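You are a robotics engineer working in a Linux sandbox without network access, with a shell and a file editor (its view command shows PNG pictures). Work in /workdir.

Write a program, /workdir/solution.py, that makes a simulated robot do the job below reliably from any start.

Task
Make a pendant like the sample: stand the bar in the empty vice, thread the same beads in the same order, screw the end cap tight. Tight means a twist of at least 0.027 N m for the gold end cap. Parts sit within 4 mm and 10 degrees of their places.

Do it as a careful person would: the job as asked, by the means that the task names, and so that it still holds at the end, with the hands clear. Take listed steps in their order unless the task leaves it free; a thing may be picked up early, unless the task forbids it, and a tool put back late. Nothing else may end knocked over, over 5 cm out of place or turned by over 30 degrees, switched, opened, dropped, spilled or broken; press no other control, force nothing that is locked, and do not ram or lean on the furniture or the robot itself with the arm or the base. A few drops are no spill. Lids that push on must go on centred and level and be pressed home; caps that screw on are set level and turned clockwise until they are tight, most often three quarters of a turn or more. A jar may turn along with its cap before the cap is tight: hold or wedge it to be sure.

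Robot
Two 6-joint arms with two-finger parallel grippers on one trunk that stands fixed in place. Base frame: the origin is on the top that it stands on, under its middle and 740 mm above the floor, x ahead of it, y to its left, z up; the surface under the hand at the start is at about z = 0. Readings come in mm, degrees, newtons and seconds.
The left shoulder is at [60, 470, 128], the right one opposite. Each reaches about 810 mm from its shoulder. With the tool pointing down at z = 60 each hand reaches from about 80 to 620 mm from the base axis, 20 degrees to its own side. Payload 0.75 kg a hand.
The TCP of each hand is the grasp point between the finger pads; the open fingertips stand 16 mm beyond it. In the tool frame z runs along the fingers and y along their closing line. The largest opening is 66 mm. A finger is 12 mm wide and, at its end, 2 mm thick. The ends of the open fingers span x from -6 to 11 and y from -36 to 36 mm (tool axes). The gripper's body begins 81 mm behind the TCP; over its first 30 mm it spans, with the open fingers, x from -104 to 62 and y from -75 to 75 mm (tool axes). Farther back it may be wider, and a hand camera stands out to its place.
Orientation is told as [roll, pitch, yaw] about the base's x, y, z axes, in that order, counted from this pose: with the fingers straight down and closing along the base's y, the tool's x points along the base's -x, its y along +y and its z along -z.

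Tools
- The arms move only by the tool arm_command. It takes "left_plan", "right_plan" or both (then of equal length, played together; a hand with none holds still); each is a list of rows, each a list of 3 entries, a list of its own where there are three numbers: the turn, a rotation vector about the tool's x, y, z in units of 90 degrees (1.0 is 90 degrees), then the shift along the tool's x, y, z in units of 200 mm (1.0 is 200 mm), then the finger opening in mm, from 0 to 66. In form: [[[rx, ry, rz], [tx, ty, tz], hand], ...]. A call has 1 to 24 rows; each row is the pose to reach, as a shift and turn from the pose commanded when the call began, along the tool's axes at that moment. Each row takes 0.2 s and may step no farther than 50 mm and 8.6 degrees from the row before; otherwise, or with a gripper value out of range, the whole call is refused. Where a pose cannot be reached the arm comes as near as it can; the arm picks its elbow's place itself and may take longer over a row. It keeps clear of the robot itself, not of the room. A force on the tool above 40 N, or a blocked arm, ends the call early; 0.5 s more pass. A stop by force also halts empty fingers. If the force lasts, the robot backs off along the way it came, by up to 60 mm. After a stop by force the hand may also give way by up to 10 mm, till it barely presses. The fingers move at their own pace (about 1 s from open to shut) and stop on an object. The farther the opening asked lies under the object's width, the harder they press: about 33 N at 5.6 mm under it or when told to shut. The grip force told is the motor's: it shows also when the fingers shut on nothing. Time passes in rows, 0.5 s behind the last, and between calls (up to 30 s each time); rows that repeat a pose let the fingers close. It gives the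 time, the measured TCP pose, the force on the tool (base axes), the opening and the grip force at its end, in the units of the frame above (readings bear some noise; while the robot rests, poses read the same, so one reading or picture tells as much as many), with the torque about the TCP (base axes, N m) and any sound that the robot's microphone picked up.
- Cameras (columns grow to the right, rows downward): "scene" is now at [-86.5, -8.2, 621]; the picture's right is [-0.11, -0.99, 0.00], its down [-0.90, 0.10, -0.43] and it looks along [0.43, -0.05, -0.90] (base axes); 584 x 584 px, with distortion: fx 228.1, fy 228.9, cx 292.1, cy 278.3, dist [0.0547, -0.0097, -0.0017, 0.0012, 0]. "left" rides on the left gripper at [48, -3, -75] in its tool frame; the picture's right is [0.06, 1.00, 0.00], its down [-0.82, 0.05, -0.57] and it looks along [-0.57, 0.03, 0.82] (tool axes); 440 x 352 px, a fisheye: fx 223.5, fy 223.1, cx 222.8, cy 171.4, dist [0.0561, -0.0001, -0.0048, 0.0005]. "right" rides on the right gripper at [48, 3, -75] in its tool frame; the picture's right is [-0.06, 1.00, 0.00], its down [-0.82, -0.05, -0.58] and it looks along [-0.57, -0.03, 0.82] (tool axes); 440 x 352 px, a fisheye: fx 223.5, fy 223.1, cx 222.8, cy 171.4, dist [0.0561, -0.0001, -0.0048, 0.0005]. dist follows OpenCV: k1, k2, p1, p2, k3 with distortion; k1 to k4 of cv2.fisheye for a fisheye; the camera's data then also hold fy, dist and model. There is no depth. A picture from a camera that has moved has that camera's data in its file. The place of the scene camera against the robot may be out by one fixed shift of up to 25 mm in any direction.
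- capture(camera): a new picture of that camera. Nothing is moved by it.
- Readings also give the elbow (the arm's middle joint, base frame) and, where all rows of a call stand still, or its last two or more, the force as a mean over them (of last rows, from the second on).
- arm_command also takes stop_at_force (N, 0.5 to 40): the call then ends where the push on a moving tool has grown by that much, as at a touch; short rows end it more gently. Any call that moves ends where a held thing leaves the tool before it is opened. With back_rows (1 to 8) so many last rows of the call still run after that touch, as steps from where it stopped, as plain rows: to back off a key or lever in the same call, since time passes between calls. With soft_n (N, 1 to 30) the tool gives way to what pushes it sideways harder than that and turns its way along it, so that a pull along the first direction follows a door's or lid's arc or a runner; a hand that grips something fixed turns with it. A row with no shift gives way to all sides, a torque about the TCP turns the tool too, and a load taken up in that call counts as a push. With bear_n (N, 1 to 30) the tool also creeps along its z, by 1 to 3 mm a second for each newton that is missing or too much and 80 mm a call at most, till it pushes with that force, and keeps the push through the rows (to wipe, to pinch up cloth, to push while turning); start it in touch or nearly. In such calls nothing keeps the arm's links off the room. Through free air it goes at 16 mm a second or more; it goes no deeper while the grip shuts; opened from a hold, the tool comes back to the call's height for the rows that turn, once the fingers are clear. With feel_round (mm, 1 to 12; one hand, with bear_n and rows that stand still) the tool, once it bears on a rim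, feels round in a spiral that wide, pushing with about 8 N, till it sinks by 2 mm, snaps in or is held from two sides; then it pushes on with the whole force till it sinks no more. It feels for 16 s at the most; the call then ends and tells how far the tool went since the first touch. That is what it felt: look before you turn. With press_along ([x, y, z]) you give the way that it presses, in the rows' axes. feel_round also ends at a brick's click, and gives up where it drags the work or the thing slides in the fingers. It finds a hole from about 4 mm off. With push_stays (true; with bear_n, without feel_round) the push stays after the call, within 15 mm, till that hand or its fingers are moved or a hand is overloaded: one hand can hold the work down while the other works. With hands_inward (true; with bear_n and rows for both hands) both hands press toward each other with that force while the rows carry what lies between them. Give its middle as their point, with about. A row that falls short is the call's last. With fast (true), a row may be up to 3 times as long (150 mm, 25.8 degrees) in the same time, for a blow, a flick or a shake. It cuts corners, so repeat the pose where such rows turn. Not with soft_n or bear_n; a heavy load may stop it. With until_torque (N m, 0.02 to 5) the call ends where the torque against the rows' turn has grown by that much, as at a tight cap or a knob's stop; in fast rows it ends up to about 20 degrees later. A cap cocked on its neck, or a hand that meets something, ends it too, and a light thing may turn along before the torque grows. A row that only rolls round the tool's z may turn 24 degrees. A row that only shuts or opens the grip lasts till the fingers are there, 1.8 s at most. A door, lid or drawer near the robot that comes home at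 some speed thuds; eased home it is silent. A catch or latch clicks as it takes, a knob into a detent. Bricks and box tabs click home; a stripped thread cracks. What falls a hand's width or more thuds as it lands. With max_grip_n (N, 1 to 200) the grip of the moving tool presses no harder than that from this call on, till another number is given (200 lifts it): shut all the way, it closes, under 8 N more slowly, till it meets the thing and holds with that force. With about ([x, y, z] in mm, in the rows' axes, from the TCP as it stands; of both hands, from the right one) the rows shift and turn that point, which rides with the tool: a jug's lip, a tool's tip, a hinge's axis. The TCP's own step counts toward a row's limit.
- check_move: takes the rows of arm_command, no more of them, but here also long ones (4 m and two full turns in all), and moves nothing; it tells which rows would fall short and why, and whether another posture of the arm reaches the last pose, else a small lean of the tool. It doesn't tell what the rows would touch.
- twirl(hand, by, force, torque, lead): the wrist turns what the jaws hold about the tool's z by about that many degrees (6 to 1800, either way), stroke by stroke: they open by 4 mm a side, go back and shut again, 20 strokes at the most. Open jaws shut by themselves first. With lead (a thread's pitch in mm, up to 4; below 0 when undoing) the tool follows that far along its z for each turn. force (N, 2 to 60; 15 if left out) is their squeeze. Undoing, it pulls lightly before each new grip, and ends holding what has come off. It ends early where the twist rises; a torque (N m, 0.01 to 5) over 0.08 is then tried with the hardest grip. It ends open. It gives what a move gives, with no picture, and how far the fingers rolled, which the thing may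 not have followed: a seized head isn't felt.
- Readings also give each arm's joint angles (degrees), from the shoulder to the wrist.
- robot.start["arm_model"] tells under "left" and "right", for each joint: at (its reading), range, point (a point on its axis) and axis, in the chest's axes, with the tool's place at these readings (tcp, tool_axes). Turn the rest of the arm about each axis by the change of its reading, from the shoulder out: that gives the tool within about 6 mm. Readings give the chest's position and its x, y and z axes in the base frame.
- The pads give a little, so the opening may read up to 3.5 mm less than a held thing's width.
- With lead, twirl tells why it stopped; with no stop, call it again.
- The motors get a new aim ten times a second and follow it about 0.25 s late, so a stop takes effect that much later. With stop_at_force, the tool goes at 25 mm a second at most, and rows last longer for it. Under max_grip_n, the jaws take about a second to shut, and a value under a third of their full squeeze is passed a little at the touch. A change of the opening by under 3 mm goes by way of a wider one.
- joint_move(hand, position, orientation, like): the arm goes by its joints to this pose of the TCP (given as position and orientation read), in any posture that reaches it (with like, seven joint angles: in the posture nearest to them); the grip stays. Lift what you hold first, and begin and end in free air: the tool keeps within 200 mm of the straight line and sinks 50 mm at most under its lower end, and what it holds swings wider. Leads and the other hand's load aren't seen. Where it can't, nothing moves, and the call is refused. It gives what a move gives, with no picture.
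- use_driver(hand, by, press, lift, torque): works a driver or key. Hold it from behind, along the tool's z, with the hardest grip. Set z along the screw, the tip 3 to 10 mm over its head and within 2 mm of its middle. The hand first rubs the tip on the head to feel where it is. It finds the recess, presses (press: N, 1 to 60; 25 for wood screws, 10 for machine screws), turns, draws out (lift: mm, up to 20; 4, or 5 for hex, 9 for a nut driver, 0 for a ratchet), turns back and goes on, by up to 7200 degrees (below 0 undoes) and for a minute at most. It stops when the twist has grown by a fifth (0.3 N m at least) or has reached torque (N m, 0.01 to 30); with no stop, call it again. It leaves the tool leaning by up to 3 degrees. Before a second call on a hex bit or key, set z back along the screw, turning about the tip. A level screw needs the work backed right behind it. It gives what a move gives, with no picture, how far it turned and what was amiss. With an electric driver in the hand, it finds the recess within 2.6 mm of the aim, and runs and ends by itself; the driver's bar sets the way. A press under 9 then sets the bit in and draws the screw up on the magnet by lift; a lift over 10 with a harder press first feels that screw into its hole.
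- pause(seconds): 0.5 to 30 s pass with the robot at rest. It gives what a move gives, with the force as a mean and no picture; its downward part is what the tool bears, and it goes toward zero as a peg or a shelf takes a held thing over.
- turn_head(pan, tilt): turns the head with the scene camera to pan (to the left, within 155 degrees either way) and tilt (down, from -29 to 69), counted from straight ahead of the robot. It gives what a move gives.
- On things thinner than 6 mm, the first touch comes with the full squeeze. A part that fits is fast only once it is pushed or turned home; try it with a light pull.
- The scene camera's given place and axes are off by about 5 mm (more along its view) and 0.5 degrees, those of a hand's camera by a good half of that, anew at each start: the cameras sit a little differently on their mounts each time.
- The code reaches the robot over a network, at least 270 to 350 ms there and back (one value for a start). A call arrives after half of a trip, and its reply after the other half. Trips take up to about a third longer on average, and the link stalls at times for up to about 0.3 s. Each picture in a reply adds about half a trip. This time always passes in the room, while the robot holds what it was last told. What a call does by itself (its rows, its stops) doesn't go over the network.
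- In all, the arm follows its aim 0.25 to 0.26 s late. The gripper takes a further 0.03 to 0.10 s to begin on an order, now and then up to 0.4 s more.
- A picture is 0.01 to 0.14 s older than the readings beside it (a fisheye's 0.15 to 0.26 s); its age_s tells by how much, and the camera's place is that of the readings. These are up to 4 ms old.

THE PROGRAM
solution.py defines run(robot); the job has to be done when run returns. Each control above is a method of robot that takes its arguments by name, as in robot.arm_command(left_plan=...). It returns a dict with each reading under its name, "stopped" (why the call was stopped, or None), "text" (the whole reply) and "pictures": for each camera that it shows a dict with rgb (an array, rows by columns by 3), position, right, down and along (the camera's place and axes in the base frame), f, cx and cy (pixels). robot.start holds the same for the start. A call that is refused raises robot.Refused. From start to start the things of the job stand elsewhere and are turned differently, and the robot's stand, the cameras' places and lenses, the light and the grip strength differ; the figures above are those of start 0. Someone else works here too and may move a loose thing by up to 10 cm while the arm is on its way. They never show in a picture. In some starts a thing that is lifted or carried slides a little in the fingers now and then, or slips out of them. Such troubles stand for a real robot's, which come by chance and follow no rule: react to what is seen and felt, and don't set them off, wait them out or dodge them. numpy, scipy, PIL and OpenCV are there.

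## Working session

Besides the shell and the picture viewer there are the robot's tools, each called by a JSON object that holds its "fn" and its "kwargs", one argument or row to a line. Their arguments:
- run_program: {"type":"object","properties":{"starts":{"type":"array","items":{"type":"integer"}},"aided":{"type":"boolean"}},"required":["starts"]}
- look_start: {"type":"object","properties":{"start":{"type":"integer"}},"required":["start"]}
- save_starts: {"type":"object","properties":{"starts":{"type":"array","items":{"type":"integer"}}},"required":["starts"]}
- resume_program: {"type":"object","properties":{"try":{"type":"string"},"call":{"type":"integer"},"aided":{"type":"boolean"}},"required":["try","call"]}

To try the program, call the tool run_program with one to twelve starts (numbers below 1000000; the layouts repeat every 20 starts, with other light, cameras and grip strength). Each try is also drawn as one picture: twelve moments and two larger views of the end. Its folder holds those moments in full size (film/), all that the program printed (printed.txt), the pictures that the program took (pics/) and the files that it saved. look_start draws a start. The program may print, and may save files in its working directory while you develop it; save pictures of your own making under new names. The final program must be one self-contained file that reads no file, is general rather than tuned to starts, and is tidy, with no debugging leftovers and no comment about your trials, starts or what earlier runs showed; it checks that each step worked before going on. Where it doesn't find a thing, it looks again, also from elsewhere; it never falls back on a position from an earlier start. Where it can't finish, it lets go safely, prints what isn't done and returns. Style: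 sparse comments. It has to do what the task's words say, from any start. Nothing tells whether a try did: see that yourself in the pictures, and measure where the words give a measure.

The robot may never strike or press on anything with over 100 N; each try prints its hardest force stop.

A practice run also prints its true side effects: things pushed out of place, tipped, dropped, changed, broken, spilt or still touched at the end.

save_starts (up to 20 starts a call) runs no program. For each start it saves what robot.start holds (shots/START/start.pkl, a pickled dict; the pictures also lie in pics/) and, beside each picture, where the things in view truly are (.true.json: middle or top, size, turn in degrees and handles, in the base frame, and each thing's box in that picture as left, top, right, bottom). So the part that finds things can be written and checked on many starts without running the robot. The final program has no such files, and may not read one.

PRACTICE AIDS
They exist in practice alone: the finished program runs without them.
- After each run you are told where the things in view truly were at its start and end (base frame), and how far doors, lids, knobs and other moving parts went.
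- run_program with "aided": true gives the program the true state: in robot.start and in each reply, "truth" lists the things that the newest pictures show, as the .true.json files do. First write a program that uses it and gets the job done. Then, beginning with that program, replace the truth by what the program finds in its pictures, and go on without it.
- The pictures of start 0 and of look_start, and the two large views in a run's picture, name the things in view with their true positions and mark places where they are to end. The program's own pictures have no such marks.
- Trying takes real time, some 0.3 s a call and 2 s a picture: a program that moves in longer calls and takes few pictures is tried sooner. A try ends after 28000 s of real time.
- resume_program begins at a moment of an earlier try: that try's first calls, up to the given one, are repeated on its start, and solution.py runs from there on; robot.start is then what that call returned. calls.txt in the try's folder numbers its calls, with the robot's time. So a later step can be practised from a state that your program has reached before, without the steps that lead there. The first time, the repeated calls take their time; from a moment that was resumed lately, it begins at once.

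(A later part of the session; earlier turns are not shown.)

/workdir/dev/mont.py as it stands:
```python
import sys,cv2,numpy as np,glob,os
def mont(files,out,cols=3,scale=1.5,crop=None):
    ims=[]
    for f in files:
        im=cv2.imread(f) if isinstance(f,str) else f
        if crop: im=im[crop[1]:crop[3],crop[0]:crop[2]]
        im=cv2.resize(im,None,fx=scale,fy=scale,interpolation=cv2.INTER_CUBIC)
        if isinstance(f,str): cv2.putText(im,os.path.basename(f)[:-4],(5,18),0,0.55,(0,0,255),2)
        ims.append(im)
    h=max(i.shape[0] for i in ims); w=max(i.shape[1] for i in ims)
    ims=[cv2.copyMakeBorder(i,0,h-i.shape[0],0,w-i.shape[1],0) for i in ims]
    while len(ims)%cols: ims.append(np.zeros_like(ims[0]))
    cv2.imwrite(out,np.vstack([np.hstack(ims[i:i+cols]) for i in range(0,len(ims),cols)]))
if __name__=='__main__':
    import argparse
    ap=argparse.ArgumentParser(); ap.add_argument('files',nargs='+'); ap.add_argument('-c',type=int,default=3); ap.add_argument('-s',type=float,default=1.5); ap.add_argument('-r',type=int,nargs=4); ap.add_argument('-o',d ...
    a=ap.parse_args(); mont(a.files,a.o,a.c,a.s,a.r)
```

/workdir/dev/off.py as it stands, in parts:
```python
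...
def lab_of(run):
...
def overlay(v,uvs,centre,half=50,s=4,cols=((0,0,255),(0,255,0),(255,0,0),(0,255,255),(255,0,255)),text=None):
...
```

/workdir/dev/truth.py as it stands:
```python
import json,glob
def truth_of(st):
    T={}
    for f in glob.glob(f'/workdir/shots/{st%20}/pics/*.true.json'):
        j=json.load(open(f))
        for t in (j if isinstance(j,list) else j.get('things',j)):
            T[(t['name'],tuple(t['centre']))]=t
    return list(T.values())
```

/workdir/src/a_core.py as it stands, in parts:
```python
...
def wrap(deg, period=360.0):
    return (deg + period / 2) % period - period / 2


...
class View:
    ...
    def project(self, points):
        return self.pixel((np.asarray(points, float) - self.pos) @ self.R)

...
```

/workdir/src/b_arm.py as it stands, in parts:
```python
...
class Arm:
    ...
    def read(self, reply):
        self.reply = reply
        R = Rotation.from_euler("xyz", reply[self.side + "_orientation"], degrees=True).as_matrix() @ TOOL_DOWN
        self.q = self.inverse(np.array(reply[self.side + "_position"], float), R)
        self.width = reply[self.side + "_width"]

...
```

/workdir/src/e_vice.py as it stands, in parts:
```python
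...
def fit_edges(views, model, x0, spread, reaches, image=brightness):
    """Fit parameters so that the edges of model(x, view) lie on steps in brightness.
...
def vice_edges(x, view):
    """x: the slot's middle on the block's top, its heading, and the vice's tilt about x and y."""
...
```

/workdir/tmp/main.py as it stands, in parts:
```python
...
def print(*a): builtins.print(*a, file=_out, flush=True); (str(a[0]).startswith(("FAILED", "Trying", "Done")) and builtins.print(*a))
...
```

```bash
cd /workdir; cat src/d_survey.py src/f_plan.py
```

```text
# ---------------------------------------------------------------- survey

# For the right hand: place, yaw and lean. The left hand takes their mirror images.
SURVEY = [((360, -80, 210), 150, -20), ((300, -110, 185), 75, 0), ((240, -130, 210), 120, -20),
          ((200, -120, 210), 0, -20), ((240, -160, 210), -60, -20), ((120, -290, 210), 0, -20),
          ((210, -250, 185), 60, 0)]
PARK = ((260, -400, 270), 20, 0)
OFFSET_SPREAD = np.array([1.0, 1.5, 1.5, 2.5, 2.5, 2.5])
FLEX_SPREAD = np.array([0.01, 0.7, 0.7, 0.7, 0.7, 0.01])


def mirrored(arm, place, yaw, lean):
    sign = -1 if arm.side == "left" else 1
    return np.array(place, float) * [1, sign, 1], tool_axes(sign * yaw, lean)


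def calibrate(arms, landmarks, noise, board=None):
    """Fit the joints' errors so that all views agree on the landmarks and on the board's edges.

    A landmark is (point, spread of its height, [(view, pixel), ...]). Returns the fitted points.
    """
    rims = board.sights if board else []
    views = list({id(seen[0]): seen[0] for seen in rims + sum((seen for _, _, seen in landmarks), [])}.values())
    sights = [[(k, uv) for k, (_, _, seen) in enumerate(landmarks) for v, uv in seen if v is view] for view in views]
    sights = [(view, [k for k, _ in s], np.array([uv for _, uv in s])) for view, s in zip(views, sights) if s]
    start = np.array([point for point, _, _ in landmarks], float)
    spread = np.array([s for _, s, _ in landmarks])
    n = 15 * len(arms)
    placed = np.r_[board.middle[:2], board.yaw] if board else np.zeros(3)

    def apply(x):
        for arm, y in zip(arms, x[:n].reshape(-1, 15)):
            arm.offsets, arm.flex = y[:6] * OFFSET_SPREAD, y[6:12] * FLEX_SPREAD
            arm.cam_R = arm.told_cam_R @ from_rotvec(0.3 * y[12:])
        for view in views:
            view.arm.place_view(view)
        if board:
            board.middle, board.yaw = at_height(placed + x[n:n + 3], BOARD_Z), placed[2] + x[n + 2]
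        return start + x[n + 4:].reshape(-1, 3)

    def misfit(x):
        points = apply(x)
        pixels = np.concatenate([view.project(points[k]) - uv for view, k, uv in sights]) / noise
        pixels /= (1 + (pixels ** 2).sum(1, keepdims=True) / 6) ** 0.45
        edges = np.concatenate([[]] + [((view.project(board.place(local)) - uv) * normal).sum(1) + x[n + 3]
                                       for view, local, uv, normal in rims]) / (2 * noise)
        edges /= (1 + edges ** 2 / 2) ** 0.45
        return np.r_[pixels.ravel(), edges, x[:n], x[n + 6::3] / spread, x[n:] / 100]

    x = np.concatenate([np.r_[a.offsets / OFFSET_SPREAD, a.flex / FLEX_SPREAD,
                              to_rotvec(a.told_cam_R.T @ a.cam_R) / 0.3] for a in arms] + [np.zeros(4 + start.size)])
    return apply(least_squares(misfit, x, max_nfev=15, ftol=1e-3).x)


def coloured_landmarks(views):
    """For each colour, the spots of all views that lie near one another."""
    landmarks = []
    for kind in HUES:
        spots = [(view, view.hit(uv, BOARD_Z), score) for view in views for uv, rgb, score in view.spots
                 if colour_name(rgb / view.arm.white) == kind and score > 13]
        groups = []
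        for _, seed, _ in spots:
            near = {}
            for view, point, _ in sorted(spots, key=lambda s: -norm(s[1] - seed)):
                if norm(point - seed) < 45:
                    near[id(view)] = view, point
            groups.append(list(near.values()))
        best = max(groups, key=len, default=[])
        if len(best) >= 3:
            landmarks.append((np.median([p for _, p in best], axis=0), 6.0, [(v, v.project(p)) for v, p in best]))
    return landmarks


def mosaic(views, z=BOARD_Z, cell=2.0):
    """Median over the views, from above, of log brightness, yellowness and redness against the table's."""
    layers = []
    for view in views:
        plan = Plan(view, z, cell=cell)
        r, g, b = np.moveaxis(np.log(plan.rgb.astype(np.float32) + 8), -1, 0)
        layer = np.dstack([(r + g + b) / 3, r - b, r - g])
        valid = plan.valid & (plan.slant < 55)
        wood = valid & (layer[..., 1] >= np.percentile(layer[valid, 1], 50))
        layer -= np.median(layer[wood], axis=0)
        layer[~valid] = np.inf
        layers.append(layer)
    layers = np.sort(layers, axis=0)
    count = np.isfinite(layers).sum(0)
    picks = [np.take_along_axis(layers, np.maximum(k, 0)[None], 0)[0] for k in ((count - 1) // 2, count // 2)]
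    plan.seen = count[..., 0]
    return np.where(count > 0, (picks[0] + picks[1]) / 2, 0).astype(np.float32), plan


def shape_kernel(plan, yaw, inside, outside, reach):
    """Mean over inside(x, y) less the mean over outside(x, y), for a shape turned by yaw."""
    t = np.arange(-int(reach / plan.cell), int(reach / plan.cell) + 1) * plan.cell
    x, y = np.moveaxis(np.stack(np.meshgrid(t, t, indexing="ij"), -1) @ rot_z(yaw)[:2, :2], -1, 0)
    a, b = inside(x, y), outside(x, y)
    return (a / a.sum() - b / b.sum()).astype(np.float32)


def best_match(image, plan, inside, outside, reach, yaws=(0,), allowed=1.0):
    best = (-np.inf,)
    for yaw in yaws:
        score = cv2.filter2D(image, -1, shape_kernel(plan, yaw, inside, outside, reach)) * allowed
        row, col = np.unravel_index(score.argmax(), score.shape)
        if score[row, col] > best[0]:
            best = float(score[row, col]), plan.place(row, col), float(yaw)
    return best


def box(length, width, least=-np.inf, most=0.0):
    return lambda x, y: (lambda d: (d > least) & (d <= most))(np.maximum(abs(x) - length / 2, abs(y) - width / 2))


def ring(inner, outer):
    return lambda x, y: (np.hypot(x, y) >= inner) & (np.hypot(x, y) <= outer)


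def clear_of_robot(points, margin=0.0):
    x, y = points[..., 0], points[..., 1]
    return (np.hypot(x, y) > 55 + margin) & (np.hypot(x - 60, abs(y) - 470) > 104 + margin) & (np.hypot(x, y) < 600)


def find_board(picture, plan):
    pale = np.clip(-picture[..., 1], 0, 0.5) * (picture[..., 0] > -0.5) * clear_of_robot(plan.points)
    shapes = box(*BOARD_SIZE, -24), box(*BOARD_SIZE, 0, 16), 235
    yaw = best_match(pale, plan, *shapes, np.arange(0, 180, 5))[2]
    return best_match(pale, plan, *shapes, yaw + np.arange(-3, 3.1, 0.5))


def find_sample(picture, plan):
    """The dark red foot of the sample's vice."""
    red = np.clip(picture[..., 2], 0, 0.3) * (picture[..., 0] < -0.3)
    return best_match(red, plan, ring(20, 29), ring(34, 42), 44, allowed=clear_of_robot(plan.points, 25))[1]


def find_vice(picture, plan, sample_place):
    """The dark grey foot of the other vice."""
    dark = np.clip(-picture[..., 0] - 0.35, 0, 0.6)
    allowed = clear_of_robot(plan.points, 25) & (norm((plan.points - sample_place)[..., :2]) > 45)
    return best_match(dark, plan, ring(21, 29), ring(33, 39), 40, allowed=allowed)[1]


def find_holder(picture, plan, board, avoid):
    allowed = (board.beyond(plan.points) < -18) & np.all([norm(plan.points - p) > 40 for p in avoid], axis=0)
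    wooden = np.clip(picture[..., 1] + 0.35, 0, 0.5)
    return best_match(wooden, plan, box(32, 20), box(32, 20, 5, 11), 32, np.arange(0, 180, 15), allowed)


class Board:
    def __init__(self, middle, yaw):
        self.middle, self.yaw, self.sights = middle, yaw, []

    def place(self, local):
        return self.middle + local @ rot_z(self.yaw).T

    def beyond(self, points):
        """How far points lie outside the board's edge; negative on the board."""
        return (np.abs((points - self.middle) @ rot_z(self.yaw))[..., :2] - BOARD_SIZE / 2).max(-1)

    def outward(self, point):
        """The way off the board that is shortest from the point."""
        local = ((point - self.middle) @ rot_z(self.yaw))[:2]
        over = np.abs(local) - BOARD_SIZE / 2
        return unit(rot_z(self.yaw)[:, :2] @ (np.sign(local) * np.maximum(over, 1e-3 * (over == over.max()))))

    def level(self, point):
        return BOARD_Z * float(self.beyond(point) < 0)

    def sight(self, views, reach):
        corners = np.array([[1, 1, 0], [-1, 1, 0], [-1, -1, 0], [1, -1, 0]]) * np.r_[BOARD_SIZE / 2 - BOARD_RIM, 0]
        local, tangents = along_edges(list(zip(corners, np.roll(corners, -1, axis=0))), 9)
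        self.sights = []
        for view in views:
            uv, normal = outline_of(view, self.place(local), tangents @ rot_z(self.yaw).T)
            blue = cv2.GaussianBlur(view.rgb[..., 2].astype(np.float32), (0, 0), 0.6)
            offset, strength = find_edges(-to_lab(view.rgb)[..., 2] + 0.1 * blue, uv, normal, reach, sign=1)
            use = (strength > 3) & view.inside(uv, 6) & (norm(self.place(local) - view.pos) < 1.8 * view.pos[2])
            use &= np.all([sample(free_pixels(view), uv + k * normal) > 0.9 for k in (-6, 6)], axis=0)
            if use.any():
                self.sights.append((view, local[use], (uv + normal * offset[:, None])[use], normal[use]))

    def white(self, views):
        """The colour cast of a camera, from the board's top."""
        x, y = np.meshgrid(np.linspace(-170, 170, 18), np.linspace(-65, 65, 8))
        points = self.place(np.c_[x.ravel(), y.ravel(), np.zeros(x.size)])
        colours = []
        for view in views:
            uv = view.project(points)
            seen = view.inside(uv, 4) & (sample(free_pixels(view), uv) > 0.9)
            colours += list(sample(view.rgb.astype(np.float32), uv)[seen])
        colours = np.array([c for c in colours if 60 < c.min() and c.max() < 250] + [np.ones(3)])
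        return np.median(colours / colours.mean(1, keepdims=True), axis=0)


class Part:
    """A bead or the cap. Its axis is UP while it stands."""

    def __init__(self, kind, middle, strength=0.0, seen=()):
        self.kind, self.middle, self.strength, self.seen = kind, middle, strength, seen
        self.axis = UP

    def stands(self):
        return self.axis[2] > 0.5


class Site:
    """All that is known of the table."""

    def __init__(self, arms):
        self.arms = arms
        self.views = []
        self.bar_in_vice = False

    def look_round(self, poses):
        for arm, other in (self.arms, self.arms[::-1]):
            other.move(*mirrored(other, *PARK), step=40)
            for pose in poses:
                arm.move(*mirrored(arm, *pose), step=40, hold=2)
                self.views.append(arm.look())

    def survey(self):
        for arm in self.arms:
            arm.find_own_fingers([view for view in self.views if view.arm is arm][::2])
        for view in self.views:
            view.spots = small_things(view.arm.place_view(view))
        landmarks = coloured_landmarks(self.views)
        if len(landmarks) < 3:
            raise Trouble("too few beads are in sight")
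        for noise in (6.0, 1.0):
            points = calibrate(self.arms, landmarks, noise)
            landmarks = [(at_height(p, BOARD_Z), spread, seen) for p, (_, spread, seen) in zip(points, landmarks)]
        self.board = Board(*find_board(*mosaic(self.views))[1:])
        for arm in self.arms:
            arm.white = self.board.white([view for view in self.views if view.arm is arm])
        for reach in (5.0, 2.5):
            self.find_things()
            self.board.sight(self.views, reach)
            landmarks = []
            for part in self.parts:
                fits = [(view, *centre_part(view, view.hit(uv, part.middle[2]), part.kind)) for view, uv in part.seen]
                seen = [(view, uv) for view, uv, share in fits if share > 0.6]
                if part.strength > 70 and len(seen) > 1:
                    landmarks.append((part.middle, 0.5, seen))
            calibrate(self.arms, landmarks, 0.4, self.board)
        self.find_things()
        self.parts = [part for part in self.parts if part.strength > 40]
        self.vice = place_vice(self.views, self.board, self.vice[:3])[0]
        self.holder = fit_edges(nearest_views(self.views, self.holder[:3], 5), holder_edges, self.holder,
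                                np.array([5, 5, 0.1, 15]), (6, 3, 1.5), blueness)[0]
        self.sample = sample_cap(self.views, self.sample, 10)[0]

    def find_things(self):
        picture, plan = mosaic(self.views)
        self.sample = find_sample(picture, plan)
        vice = find_vice(picture, plan, self.sample)
        _, holder, yaw = find_holder(picture, plan, self.board, [vice, self.sample])
        self.vice, self.holder = np.r_[vice, 0, 0, 0], np.r_[holder[:2], HOLDER_TOP, yaw]
        self.parts = self.gather_spots(self.views)

    def vice_tilted(self):
        return norm(self.vice[4:]) > 3

    def may_hold_part(self, point):
        local = np.abs((point - self.holder[:3]) @ rot_z(self.holder[3]))
        return (norm(point[:2] - self.vice[:2]) > 33 and norm((point - self.sample)[:2]) > 35
                and (local[0] > 22 or local[1] > 16) and clear_of_robot(point, 3))

    def gather_spots(self, views, least=2):
        """Small parts on which the views agree, the surest first."""
        spots = []
        for view in views:
            for uv, rgb, score in view.spots:
                for level in (0.0, BOARD_Z):
                    point = view.hit(uv, level + 5.5)
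                    if self.board.beyond(point) * (1 if level else -1) < 4 and self.may_hold_part(point):
                        spots.append((point, view, uv, rgb / view.arm.white / (rgb.mean() + 1), score))
        parts = []
        while spots:
            points = np.array([s[0] for s in spots])
            apart = norm(points[:, None, :2] - points[:, :2]) + abs(points[:, None, 2] - points[:, 2])
            votes = np.maximum(1 - (apart / 6) ** 4, 0) @ np.clip([s[4] - 5 for s in spots], 0, 20) * 1.25
            group = [s for s, d in zip(spots, apart[votes.argmax()]) if d < 5]
            if len(group) < least:
                break
            weights = [view.px_per_mm(point) ** 4 for point, view, *_ in group]
            kind = colour_name(np.average([s[3] for s in group], axis=0, weights=weights))
            middle = np.median([s[0] for s in group], axis=0)
            middle[2] += shape_of(kind)[1] / 2 - 5.5
            parts.append(Part(kind, middle, float(votes.max()), [(s[1], s[2]) for s in group]))
            spots = [s for s in spots if norm((s[0] - middle)[:2]) > 11 and not any(s[2] is g[2] for g in group)]
        return parts


# ---------------------------------------------------------------- room for the hand

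SAFE_Z = 140.0
HAND_BOXES = np.array([[[-32, -77, -200], [32, 77, -79]], [[28, -22, -130], [68, 22, -62]],
                       [[-106, -27, -200], [-30, 27, -79]]], float)
TIP_CORNERS = np.array([[-1.1, 0, TIP_Z], [8.6, 0, TIP_Z]])
YAWS = np.arange(-180, 180, 15)


def pose_with(local, point, R):
    """The tool's pose that brings its point `local` to `point`."""
    return np.asarray(point, float) - R @ local, R


def raised(pose, height):
    return pose[0] + UP * height, pose[1]


def over(pose, z):
    """The pose, raised if need be till the fingertips are no lower than z."""
    return raised(pose, max(0.0, z - (pose[0] + TIP_CORNERS @ pose[1].T)[:, 2].min()))


def hand_gap(pose, opening, points):
    """Roughly how far the nearest of the points is from the hand, or the hand's body from the table."""
    p, R = pose
    local = (points - p) @ R
    x, back, out = local[:, 0], TIP_Z - local[:, 2], np.abs(local[:, 1]) - opening / 2
    gaps = [np.max([-back, 0.98 * (x - 8.6 - 0.21 * back), 0.92 * (-1.1 - 0.42 * back - x), -out - opening / 2,
                    0.9 * (out - 2 - 0.49 * back), out - 30, back - 100, np.abs(x) - 32], axis=0).min()]
    for low, high in HAND_BOXES:
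        gaps.append(np.maximum(low - local, local - high).max(1).min())
        gaps.append(p[2] + np.minimum(low * R[2], high * R[2]).sum() - BOARD_Z)
    return min(gaps)


def column(point, radius, low, high):
    t = np.linspace(0, 2 * np.pi, int(6 + 1.2 * radius), endpoint=False)
    rim = np.c_[np.cos(t), np.sin(t), 0 * t] * radius
    return np.concatenate([at_height(point, z) + rim for z in np.arange(high, low - 0.1, -10.0)])


TRUNK = np.r_[column(0 * UP, 55, 0, 70), column(0 * UP, 38, 80, 400),
              *(column((60, y), *size) for y in (470, -470) for size in ((104, 8, 8), (57, 20, 170)))]


def obstacles(site, *left_out):
    """Points on all that stands about; left_out may name "vice", "bar", "holder" and parts."""
    things = [TRUNK, column(site.sample, 40, 20, 40), column(site.sample, 9, 46, 116)]
    if "holder" not in left_out:
        things.append(site.holder[:3] + rectangle(HOLDER + 2, 0.0, (9, 6))[0] @ rot_z(site.holder[3]).T)
    if "vice" not in left_out:
        top = site.vice[2] + 6 * site.vice_tilted()
        things += [column(site.vice, VICE_RADIUS, top - 18, top - 18), column(site.vice, 23, top, top)]
    if "bar" not in left_out:
        slot = site.vice if site.bar_in_vice else site.holder
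        things.append(column(slot, 9 if site.bar_in_vice else 4, slot[2], slot[2] + BAR - 5))
    for part in site.parts:
        if part not in left_out:
            things.append(column(part.middle, 7, part.middle[2] + 5, part.middle[2] + 6))
    return np.concatenate(things)


def awkwardness(arm, poses, opening, points, room=10.0):
    """A cost for working in these poses: infinite out of reach, high where the hand comes near things."""
    if not all(arm.can_reach(*pose) for pose in poses):
        return np.inf
    gap = min(hand_gap(pose, opening, points) for pose in poses)
    joints = np.array([arm.inverse(*pose) for pose in poses])
    return (max(0.0, room - gap) ** 2 + 200 * max(0.0, 1 - gap) + np.abs(joints[:, 5]).max() ** 2 / 2000
            + max(0.0, 35 - joints[:, 2].min()) / 2)


def cheapest(options, what):
    """The choice of the (cost, choice) pair that costs least."""
    cost, choice = min(options, key=lambda option: option[0], default=(np.inf, None))
    if cost > 2000:
        raise Trouble("there is no way to " + what)
    return choice


def route(arm, pose, opening, points, hanging):
    """True poses from where the hand is to `pose`: straight if that is short and clear, else over everything."""
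    start = arm.pose
    ends = [p + R @ TIPS for p, R in (start, pose)]
    direct = arm.line(*pose, 8)
    if norm((ends[1] - ends[0])[:2]) < 60 and not hanging:
        gaps = [hand_gap(step, opening, points) for step in [start] + direct]
        if min(gaps) > min(6.0, gaps[0] - 1, gaps[-1] - 1):
            return direct
    above = [raised(end, max(0.0, SAFE_Z + hanging - tips[2])) for end, tips in zip((start, pose), ends)]
    across = arm.line(*above[1], 25, start=above[0])
    gaps = [hand_gap(step, opening, TRUNK) for step in [above[0]] + across]
    if min(gaps) < min(15.0, gaps[0] - 2, gaps[-1] - 2):
        out = [(p + unit(at_height(p, 0)) * max(0.0, 200 - norm(p[:2])), R) for p, R in above]
        across = arm.line(*out[0], 25, start=above[0]) + arm.line(*out[1], 25, start=out[0]) + arm.line(
            *above[1], 25, start=out[1])
    return arm.line(*above[0], 14) + across + arm.line(*pose, 12, start=above[1])
```

```bash
cd /workdir; cat dev/exp.py tmp/main_hooks.py dev/resume.py dev/mk.sh dev/ed.py; cat tmp/x2.py; ls runs | tail -30
```

```text
import pickle, sys, traceback, time
np.set_printoptions(precision=2, suppress=True, linewidth=200)
LOG = []; TRUTH = {}; STATE = {}
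def conv(c):
    m = STATE.get("m", (1, 0)); z = (c[0] + 1j * c[1]) * m[0] + m[1]
    return np.array([z.real, z.imag, c[2]])
def true(name):
    return [f"{t['name'][:14]} {np.round(conv(t['centre']), 0).astype(int)} y{t['yaw']:.0f} t{t['tilt']}" for t in STATE.get("last", []) if t["name"].startswith(name)]
class Spy:
    def __init__(s, robot): s.robot = robot
    def __getattr__(s, n):
        f = getattr(s.robot, n)
        if not callable(f) or isinstance(f, type): return f
        def g(**k):
            r = f(**k); STATE["calls"] = STATE.get("calls", 0) + 1; STATE["t"] = r.get("t", STATE.get("t"))
            if n == "capture":
                STATE["last"] = r.get("truth", [])
                if "m" not in STATE:
                    for t in STATE["last"]: TRUTH[(t["name"], tuple(np.round(np.array(t["centre"]) / 30)))] = t
            extra = [l for l in r["text"].split("\n") if ("sound" in l or "heard" in l or "reach" in l or "short" in l)]
            if r.get("stopped") or extra: print("  !!", STATE["calls"], n, r.get("stopped"), extra, where())
            return r
        return g
def where():
    return "/".join(f.name for f in traceback.extract_stack() if hasattr(Job, f.name) and f.name not in ("run", "go", "look_at", "__init__", "persist"))
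_look = Arm.look
def look(self):
    v = _look(self); LOG.append((where() or "survey", self.side, v.rgb, v.q, v.width, STATE.get("last", []), STATE["calls"])); v.index = len(LOG) - 1
    return v
Arm.look = look
def after(cls, name):
    def deco(hook):
        f = getattr(cls, name)
        def g(self, *a, **k):
            r = f(self, *a, **k)
            try: hook(self, r, *a, **k)
            except Exception as e: print("hook error", name, repr(e))
            return r
        g.__name__ = name; setattr(cls, name, g)
    return deco
@after(Site, "survey")
def _(site, r):
    C = np.array([t["centre"] for t in TRUTH.values() if t["name"].endswith("bead")])
    if len(C):
        P = np.array([p.middle for p in site.parts if p.kind != "gold"][:7]); Q = C[[norm(C - p).argmin() for p in P]]
        a, b = Q[:, 0] + 1j * Q[:, 1], P[:, 0] + 1j * P[:, 1]
        STATE["m"] = np.linalg.lstsq(np.c_[a, np.ones(len(a))], b, rcond=None)[0]
    else: STATE["m"] = (1, 0)
    print("parts", [(p.kind, int(p.strength)) for p in site.parts], "vice", site.vice)
def save(job):
    pickle.dump(dict(log=LOG, notes=STATE.get("notes"), cal=[(a.offsets, a.flex, a.cam_pos, a.cam_R, a.white) for a in job.arms], m=STATE.get("m"), start=job.robot.start,
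                     board=(job.site.board.middle, job.site.board.yaw)), open("log.pkl", "wb"))
def note(what, **k): STATE.setdefault("notes", []).append(dict(what=what, pic=len(LOG), **k))
def run(robot):
    job = Job(Spy(robot))
    try: job.run()
    except (Trouble, robot.Refused) as e: print("FAILED", [f.name for f in traceback.extract_tb(sys.exc_info()[2]) if f.name != "g"], repr(e)); job.give_up(e)
    except Exception: print("FAILED crash", [(f.name, f.lineno) for f in traceback.extract_tb(sys.exc_info()[2]) if f.name != "g"][-3:], repr(sys.exc_info()[1]))
    finally: save(job)
import builtins
_out = open("out.txt", "w")
def print(*a): builtins.print(*a, file=_out, flush=True); (str(a[0]).startswith(("FAILED", "The ", "Not ", "Done")) and builtins.print(*a))
import builtins
_out = open("out.txt", "w")
def print(*a): builtins.print(*a, file=_out, flush=True); (str(a[0]).startswith(("FAILED", "Trying", "Done")) and builtins.print(*a))
def tr(name): return " ".join(t[t.index("["):] for t in true(name))
@after(Job, "__init__")
def _(j, r, *a): STATE["job"] = j
@after(Job, "plan_bar")
def _(j, r): print("bar plan", r[0].side, round(wrap(yaw_of(r[1]) - j.site.holder[3])), "lean", round(np.degrees(np.arccos(-r[1][2, 2]))))
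@after(Job, "see_vice")
def _(j, r, *a, **k):
    if "level" in where() or "set_bar" in where(): print("vice", len(LOG), j.site.vice, tr("bead vice"))
@after(Job, "examine")
def _(j, r, g):
    part = g.part; print("examine", len(LOG), g.arm.side[0], (round(g.yaw), g.lean, g.shift), part.kind, r, part.middle.round(1), "up" if part.stands() else round(heading(part.axis)), round(max(STATE["fp"]), 2), tr(part.kind)); note("examine", kind=part.kind, middle=part.middle.copy(), axis=part.axis); STATE["fp"] = []
_fp = find_part
def find_part(*a, **k):
    r = _fp(*a, **k); STATE["fp"] = STATE.get("fp", []) + [r[1]] if "examine" in where() else []; STATE["lastfp"] = r[1], r[0] - a[2]
    if "read_sample" in where(): print("sample", round(r[1], 2), r[0] - a[2])
    return r
_sf = share_followed
def share_followed(views, patch, shift):
    r = _sf(views, patch, shift); print("  followed", r, shift); return r
@after(Arm, "roll")
def _(arm, r, by): STATE.setdefault("tw", []).append((by, arm.q[5], r)); note("roll", by=by, q=arm.q[5], t=r, w=arm.width)
@after(Job, "idle_twist")
def _(j, r, arm, roll): print("  idle", round(roll), round(r, 3), tr("bead vice"))
@after(Job, "set_down")
def _(j, r, load): print("  down", load.kind, j.site.parts[0].middle.round(), round(lean_of(load.arm.pose[1])))
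@after(Job, "find_tip")
def _(j, r, *a):
    STATE["tip"] = r; note("rod", tip=r[0], vice=j.site.vice.copy(), stack=list(j.stack))
    if where() == "stand_bar": print("  rod", len(LOG), r[0] - j.site.vice[:3], round(r[1], 2), tr("pendant"))
@after(Job, "see_load")
def _(j, r, load, views): STATE["load"] = load, r; note("load", kind=load.kind, point=load.point.copy(), axes=load.axes)
@after(Arm, "grip")
def _(arm, r, opening, **k):
    if not opening: print("  grip", where(), arm.width, arm.reply[arm.side + "_grasp_force"])
@after(Knack, "learn")
def _(k, r, offset, went):
    j = STATE["job"]; load, fit = STATE["load"]; tip, sure = STATE["tip"]
    print("  peck", len(LOG), offset.round(1), "IN " if went else "out", round(tip[2] - load.where(-UP * shape_of(load.kind)[1] / 2)[2], 1), "rod", (tip - j.site.vice[:3]).round(1), round(sure, 1), "load", load.point.round(1), round(fit, 1))
@after(Job, "cap_has_caught")
def _(j, r, load): print("  caught", r, tr("gold"))
@after(Job, "is_threaded")
def _(j, r, kind): print("  threaded", r, round(STATE["lastfp"][0], 2), STATE["lastfp"][1].round(1), tr(kind)); note("threaded", kind=kind, vice=j.site.vice.copy(), stack=list(j.stack))
@after(Job, "grip_cap")
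def _(j, r, arm, roll): print("  stroke", STATE["calls"], round(roll), round(STATE["lastfp"][0], 1), STATE["lastfp"][1].round(1), tr("gold"), tr("bead vice"))
@after(Job, "screw")
def _(j, r, arm): arm.look(); print("  screwed", STATE["calls"], np.array([t for _, _, t in STATE["tw"][-52:-32]]), tr("gold"), tr("bead vice"))
@after(Job, "plan_stations")
def _(j, r): print("stations", {a.side: (round(c), round(yaw_of(R))) for a, (c, R) in j.stations.items()})
@after(Job, "seek_parts")
def _(j, r, kind): print("sought", kind, [(p.kind, int(p.strength), p.middle.round().tolist()) for p in j.site.parts])
@after(Bar, "see")
def _(bar, r, views):
    W = views[-1].tool[1] @ bar.axes; j = STATE["job"]
    print("  seen", len(LOG), bar.point, "swivel", round(np.degrees(np.arctan2(-bar.axes[0, 2], -bar.axes[2, 2]))), "twist", round(np.degrees(np.arcsin(bar.axes[1, 1]))), round(r, 1), "yaw", round(heading(W[:, 0])), tr("pendant"), j.site.vice[:4].round(1))
    note("bar", point=bar.point.copy(), axes=bar.axes.copy())
@after(Bar, "slide")
def _(bar, r, view): print("  slide", r, tr("pendant"))
@after(Bar, "peck")
def _(bar, r, across, deep): print("  peck", STATE["calls"], across, bar.reached().round(1), " ".join(STATE["sw"][-7:])); STATE["sw"] = []
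@after(Arm, "follow")
def _(arm, r, *a, **k):
    if any(f.name == "push_home" for f in traceback.extract_stack()): print("    push", STATE["job"].load.reached().round(1))
@after(Arm, "swing")
def _(arm, r, local, z):
    STATE.setdefault("sw", []).append(f'{z - STATE["job"].site.vice[2]:.1f}>{arm.point(local)[2] - STATE["job"].site.vice[2]:.1f}')
def rebuilt(robot, run, pic, stack):
    D = pickle.load(open(f"/workdir/runs/{run}/log.pkl", "rb"))
    now = robot.start
    class First: start = D["start"]
    job = Job(First); job.robot = Spy(robot); STATE["m"] = D["m"]; site = job.site
    for a, c in zip(job.arms, D["cal"]):
        a.offsets, a.flex, a.cam_pos, a.cam_R, a.white = c; a.robot = job.robot
    reply = robot.pause(seconds=0.5)
    for a in job.arms: a.read(reply); a.opening = 0.0 if a.width < 15 else round(a.width)
    T = {}
    for e in D["log"][:pic]:
        for t in e[5]: T[t["name"] + (str(np.round(t["centre"][0] / 40)) if "silver" in t["name"] else "")] = t
    site.board = Board(*D["board"])
    bar = [t for e in D["log"][:14] for t in e[5] if t["name"] == "pendant bar"][0]
    site.holder = np.r_[conv(bar["centre"])[:2], HOLDER_TOP, bar["yaw"]]
    site.sample = at_height(conv(T["sample pendant"]["centre"]), BOARD_Z + VICE_TOP)
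    site.vice = [n for n in D["notes"] if "vice" in n and n["pic"] <= pic][-1]["vice"]
    site.parts = [Part(t["name"].split()[0], conv(t["centre"]), 100) for t in T.values() if t["name"].endswith(("bead", "cap")) and t["centre"][2] < 25]
    site.bar_in_vice = True; job.stack = list(stack); job.plan_stations()
    job.busy = [a for a in job.arms if a.side == D["log"][pic - 1][1]][0]; job.busy.regain_aim()
    return job, D
#!/bin/bash
cd /workdir; cat src/*.py dev/exp.py tmp/main.py > solution.py
def rep(path, old, new):
    s=open(path).read(); assert s.count(old)==1,(path,old,s.count(old)); open(path,'w').write(s.replace(old,new))
def between(path,a,b,new):
    s=open(path).read(); i=s.index(a); j=s.index(b,i) if b else len(s); open(path,'w').write(s[:i]+new+s[j:])
A,B,C,D,E,F,G=['/workdir/src/'+n+'.py' for n in 'a_core b_arm c_see d_survey e_vice f_plan g_job'.split()]
M='/workdir/tmp/main.py'
def run(robot):
    job, D = rebuilt(robot, "032_start42", 69, ["silver", "teal"])
    arm = job.busy; R = job.stations[arm][1]; level = rot_z(yaw_of(R)); tip = job.rod_foot() + UP * (BAR + 40); hole = np.array([1.3, 0, 17.4])
    def show(tag): print("Done", tag, (level.T @ (arm.point(hole) - tip)).round(1), arm.q.round(2), arm.reply["right_joint angles"], round(arm.reply.get("t", 0), 1))
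    def look():
        r = robot.capture(camera="right"); arm.view_of(r["pictures"]["right"]); show("  pic")
        if "right_position" in r: arm.read(r); show("  its reading")
    arm.move(*pose_with(hole, tip + UP * 14, R), step=7, hold=0); arm.move(*pose_with(hole, tip + UP * 7, R), step=3); show("moved"); look()
    arm.steer(tip, hole, 0.35); show("steered")
    arm.swing(hole, tip[2] + 3); show("swung"); look()
    arm.steer(tip, hole, 0.35); show("steered"); look()
    arm.read(robot.pause(seconds=2)); show("paused"); look()
    arm.swing(hole, tip[2] - 2); show("swung"); look()
    print("Done", arm.told_mount[0], job.arms[0].told_mount[0])
028_start32
028_start33
028_start34
029_start21
029_start23
029_start25
029_start26
029_start27
029_start29
029_start35
029_start37
030_start21
030_start23
030_start25
030_start26
030_start27
030_start29
030_start35
030_start37
031_start36
032_start42
032_start43
032_start45
032_start47
032_start48
032_start50
032_start54
032_start56
033_start42
034_start42
```

```bash
cd /workdir; cat dev/off.py dev/show.py dev/tw.py; ls runs/034*; cat runs/034*/out.txt | tail -80
```

```text
import sys,pickle,glob,numpy as np,cv2
sys.path.insert(0,'/workdir/dev')
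np.set_printoptions(precision=2,suppress=True,linewidth=200)
for f in sorted(glob.glob('/workdir/src/*.py')): exec(compile(open(f).read(),f,'exec'))
from mont import mont
class FakeRobot:
    def __init__(s,start): s.start=start
def arms_of(st):
    r=FakeRobot(pickle.load(open(f'/workdir/shots/{st}/start.pkl','rb'))); return {s:Arm(r,s) for s in ('left','right')},r
from truth import truth_of
def survey_of(st):
    d=glob.glob(f'/workdir/runs/'+('009' if st<10 else '010')+f'_start{st}')[0]
    start,log,last=pickle.load(open(d+'/log.pkl','rb'))
    r=FakeRobot(start); arms={s:Arm(r,s) for s in ('left','right')}
    views=[]; T={}
    for side,reply,pic,truth in log:
        a=arms[side]; a.read(reply); v=View(pic); v.arm,v.q,v.width=a,a.q.copy(),a.width; views.append(a.place_view(v))
        for t in truth: T[(t['name'],tuple(t['centre']))]=t
    return arms,views,list(T.values())
def lab_of(run):
    D=pickle.load(open(f'/workdir/runs/{run}/log.pkl','rb'))
    r=FakeRobot(D['start']); arms={s:Arm(r,s) for s in ('left','right')}
    for a,c in zip(arms.values(),D['cal']): a.offsets,a.flex,a.cam_pos,a.cam_R,a.white=c
    views=[]
    for tag,side,rgb,q,w,truth,qs in D['log']:
        v=View(D['start']['pictures'][side]); v.rgb=rgb; v.arm,v.q,v.width,v.tag,v.truth=arms[side],q,w,tag,truth
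        views.append(arms[side].place_view(v))
    def conv(c):
        z=(c[0]+1j*c[1])*D['m'][0]+D['m'][1]; return np.array([z.real,z.imag,c[2]])
    return arms,views,conv
def overlay(v,uvs,centre,half=50,s=4,cols=((0,0,255),(0,255,0),(255,0,0),(0,255,255),(255,0,255)),text=None):
    c=np.round(centre).astype(int); pad=cv2.copyMakeBorder(np.ascontiguousarray(v.rgb[...,::-1]),300,300,300,300,0)
    c=np.clip(c,-200,600)
    im=cv2.resize(pad[c[1]+300-half:c[1]+300+half,c[0]+300-half:c[0]+300+half],None,fx=s,fy=s,interpolation=cv2.INTER_CUBIC)
    for uv,col in zip(uvs,cols*5):
        for p in np.reshape(uv,(-1,2)):
            if np.isfinite(p).all(): cv2.circle(im,tuple(np.round((p-c+half+.5)*s-.5).astype(int).tolist()),1,col,-1)
    if text: cv2.putText(im,text,(3,14),0,.45,(0,0,255),1,cv2.LINE_AA)
    return im
def true_job(st):
    T=pickle.load(open('/workdir/tmp/truths.pkl','rb'))[st]; r=FakeRobot(pickle.load(open(f'/workdir/shots/{st}/start.pkl','rb'))); j=Job(r); s=j.site
    get=lambda n:[t for t in T if t['name'].startswith(n)][0]
    b=get('beading'); s.board=Board(at_height(b['centre'],BOARD_Z),b['yaw'])
    v=get('bead vice'); s.vice=np.r_[v['centre'][:2],s.board.level(np.array(v['centre']))+VICE_TOP,v['yaw'],0,0]
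    if v['tilt']>3:
        c=np.array(v['centre'],float); s.vice[:3]=at_height(c+s.board.outward(c)*(VICE_RADIUS+6-s.board.beyond(c)),VICE_TOP)
    h=get('pendant bar'); s.holder=np.r_[h['centre'][:2],HOLDER_TOP,h['yaw']]
    s.sample=at_height(get('sample')['centre'],BOARD_Z+VICE_TOP)
    s.parts=[Part(t['name'].split()[0],np.array(t['centre'],float),100) for t in T if t['name'].endswith(('bead','cap'))]
    return j
import sys,pickle,cv2,numpy as np,argparse
sys.path.insert(0,'/workdir/dev')
from mont import mont
ap=argparse.ArgumentParser(); ap.add_argument('run'); ap.add_argument('-t',nargs='*'); ap.add_argument('-a'); ap.add_argument('-c',type=int,default=4); ap.add_argument('-s',type=float,default=1); ap.add_argument('-r',type=int,nargs=4); ap.add_argument('-i',type=int,nargs=2)
a=ap.parse_args()
log=pickle.load(open(f'/workdir/runs/{a.run}/log.pkl','rb'))['log']
ims=[]
for k,e in enumerate(log):
    if a.t and not any(t in e[0] for t in a.t): continue
    if a.a and e[1]!=a.a: continue
    if a.i and not a.i[0]<=k<a.i[1]: continue
    im=np.ascontiguousarray(e[2][...,::-1])
    if a.r: im=im[a.r[1]:a.r[3],a.r[0]:a.r[2]]
    im=cv2.resize(im,None,fx=a.s,fy=a.s,interpolation=cv2.INTER_CUBIC)
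    cv2.putText(im,f'{k} {e[0]} {e[1][0]}',(4,16),0,.55,(0,0,255),2); ims.append(im)
mont(ims,'/workdir/tmp/m.png',a.c,1)
import sys,pickle,numpy as np
np.set_printoptions(precision=3,suppress=True,linewidth=200)
for run in sys.argv[1:]:
    N=pickle.load(open(f'/workdir/runs/{run}/log.pkl','rb'))['notes']
    R=[n for n in N if n['what']=='roll']
    seg=[];cur=[]
    for n in R:
        if abs(n['by'])>7.5 or n['by']==4 or n['by']<0:
            if cur: seg.append(cur); cur=[]
        else: cur.append(n)
    if cur: seg.append(cur)
    print(run)
    for s in seg:
        b=[n['t'] for n in s if n['by']>5]; c=[n['t'] for n in s if n['by']<5]
        print('  ','open' if s[0]['w']>20 else 'grip',round(s[0]['q']),round(s[-1]['q']),'stride',len(b),np.round(np.mean(b),3) if b else '',np.round(np.std(b),3) if b else '','creep',len(c),np.round(np.mean(c),3) if c else '',np.round(np.std(c),3) if c else '', 'thirds',np.array([np.mean(x) for x in np.array_split(b,3)]) if len(b)>5 else '')
    g=[s for s in seg if s[0]['w']<20][-1]
    print('   last',[(round(n['q'],1),round(n['t'],2)) for n in g[-24:]].__repr__().replace('np.float64','').replace('(','').replace(')',''))
calls.txt
film
film.png
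out.txt
pics
printed.txt
solution.py
stations {'left': (0, -60), 'right': (5, -195)}
Done moved [-0.7  0.4  3.8] [ 64.16  52.81  27.04  -1.44 102.27 -98.1 ] [64.2, 41.6, 0.0, 38.3, -1.5, 102.2, -98.2] 614.6
Done   pic [-0.3  3.5  3.8] [ 64.12  51.96  28.57  -1.41 101.84 -98.17] [64.2, 41.6, 0.0, 38.3, -1.5, 102.2, -98.2] 614.6
Done steered [0.3 0.1 3.9] [ 64.18  52.75  27.12  -1.22 102.18 -98.14] [64.2, 41.6, 0.0, 38.3, -1.2, 102.2, -98.2] 618.5
Done swung [ 1.1 -1.2  3. ] [ 64.2   52.89  27.04  -0.99 101.96 -98.08] [64.2, 41.7, 0.0, 38.3, -1.0, 101.9, -98.2] 620.2
Done   pic [1.2 2.1 2.9] [ 64.11  52.    28.7   -0.91 101.46 -98.15] [64.2, 41.7, 0.0, 38.3, -1.0, 101.9, -98.2] 620.2
Done steered [-0.1  0.3  0.6] [ 64.19  53.06  27.22  -1.37 102.17 -97.95] [64.2, 41.8, 0.0, 38.5, -1.4, 102.1, -98.0] 626.2
Done   pic [-0.   3.6  0.3] [ 64.13  52.21  28.8   -1.34 101.71 -98.01] [64.2, 41.8, 0.0, 38.5, -1.4, 102.1, -98.0] 626.2
Done paused [-0.1  0.6  0.3] [ 64.19  53.09  27.19  -1.38 102.25 -97.95] [64.2, 41.8, 0.0, 38.6, -1.4, 102.1, -98.0] 629.7
Done   pic [0.  3.8 0.3] [ 64.12  52.15  28.91  -1.33 101.69 -98.01] [64.2, 41.8, 0.0, 38.6, -1.4, 102.1, -98.0] 629.7
Done swung [-0.1  2.   1. ] [ 64.19  53.01  27.22  -1.43 102.61 -97.96] [64.2, 41.8, 0.0, 38.4, -1.4, 102.6, -98.0] 631.5
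Done   pic [0.2 4.9 1.3] [ 64.14  52.26  28.52  -1.36 102.3  -98.02] [64.2, 41.8, 0.0, 38.4, -1.4, 102.6, -98.0] 631.5
Done [ 47.61   1.45 -75.06] [ 47.42  -3.28 -75.71]
```

```bash
cd /workdir; cp -r src tmp/src_bak4; cat > tmp/t11.py <<'EOF'
exec(open('dev/off.py').read())
import time
T=pickle.load(open('tmp/truths.pkl','rb'))
for st in sorted(T)[:20]:
    print(st,[(t['name'],t['tilt'],np.round(t['centre']).tolist()) for t in T[st] if t['tilt']>3])
def vice_turn(view, vice):
    fits=[fit_edges([view], vice_edges, vice-np.eye(6)[3]*turn, np.array([3,3,0.3,6,0.05,0.05]), (3,1.5,1.2)) for turn in (0,8,16)]
    return max(fits,key=lambda f:f[1])
ims=[]
for run in ['032_start43','032_start45','032_start47','032_start48','032_start50']:
    arms,views,conv=lab_of(run)
    N=pickle.load(open(f'runs/{run}/log.pkl','rb'))['notes']
    out=[]
    for k,v in enumerate(views):
        if 'grip_cap' in v.tag or 'cap_has' in v.tag:
            vice=[n for n in N if 'vice' in n and n['pic']<=k][-1]['vice']
            tv=[t for t in v.truth if t['name'].startswith('bead vice')]
            t0=time.time(); x,share=vice_turn(v,vice+np.eye(6)[3]*np.random.uniform(0,16)); dt=time.time()-t0
            out.append(f"{v.tag[-5:]} {wrap(x[3]-(tv[0]['yaw'] if tv else np.nan),180):.1f} s{share:.2f}")
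            if len(ims)<12 and (k%3==0):
                pts=vice_edges(x,v); ims.append(overlay(v,[v.project(pts[0][pts[3]>0])],v.project(x[:3]),70,2.5))
    print(run,dt,out)
mont(ims,'tmp/m.png',4,1)
EOF
python3 tmp/t11.py
```

```text
0 []
1 []
2 [('blue drum bead', 90, [323.0, -81.0, 7.0])]
3 []
4 [('bead vice', 14, [282.0, 103.0, 19.0])]
5 []
6 []
7 [('bead vice', 13, [279.0, 274.0, 18.0])]
8 []
9 []
10 []
11 [('bead vice', 12, [290.0, -22.0, 18.0])]
12 []
13 [('bead vice', 13, [165.0, -72.0, 18.0])]
14 [('gold end cap', 90, [267.0, -235.0, 6.0])]
15 []
16 [('bead vice', 12, [97.0, -336.0, 18.0])]
17 []
18 []
19 []
032_start43 0.19433927536010742 ['aught 0.0 s0.78', 'aught -1.1 s0.76', 'p_cap 0.4 s0.79', 'p_cap -0.3 s0.74', 'p_cap -0.5 s0.74', 'p_cap -0.7 s0.75', 'p_cap 0.1 s0.76', 'p_cap 0.0 s0.76']
032_start45 0.18613553047180176 ['aught 0.1 s0.75', 'aught 0.0 s0.75', 'p_cap 0.9 s0.76', 'p_cap 0.7 s0.76', 'p_cap 0.2 s0.72', 'p_cap 1.0 s0.75', 'p_cap 0.1 s0.74', 'p_cap -0.2 s0.73']
032_start47 0.1833667755126953 ['aught -0.6 s0.76', 'aught -0.8 s0.77', 'p_cap -0.2 s0.71', 'p_cap 0.6 s0.80', 'p_cap -0.4 s0.76', 'p_cap 0.4 s0.73', 'p_cap 0.7 s0.73', 'p_cap -0.3 s0.77', 'p_cap -0.6 s0.76']
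032_start48 0.4343395233154297 ['aught -0.2 s0.74', 'aught -1.1 s0.76', 'p_cap 0.4 s0.62', 'p_cap -0.1 s0.67', 'p_cap 0.8 s0.66', 'p_cap 1.8 s0.64', 'p_cap 0.7 s0.66', 'p_cap 1.5 s0.66']
032_start50 0.1863236427307129 ['aught -1.0 s0.78', 'aught -1.1 s0.79', 'p_cap -0.1 s0.76', 'p_cap -0.3 s0.80', 'p_cap -1.2 s0.77', 'p_cap -0.4 s0.76', 'p_cap -0.2 s0.75', 'p_cap -1.1 s0.75']
```

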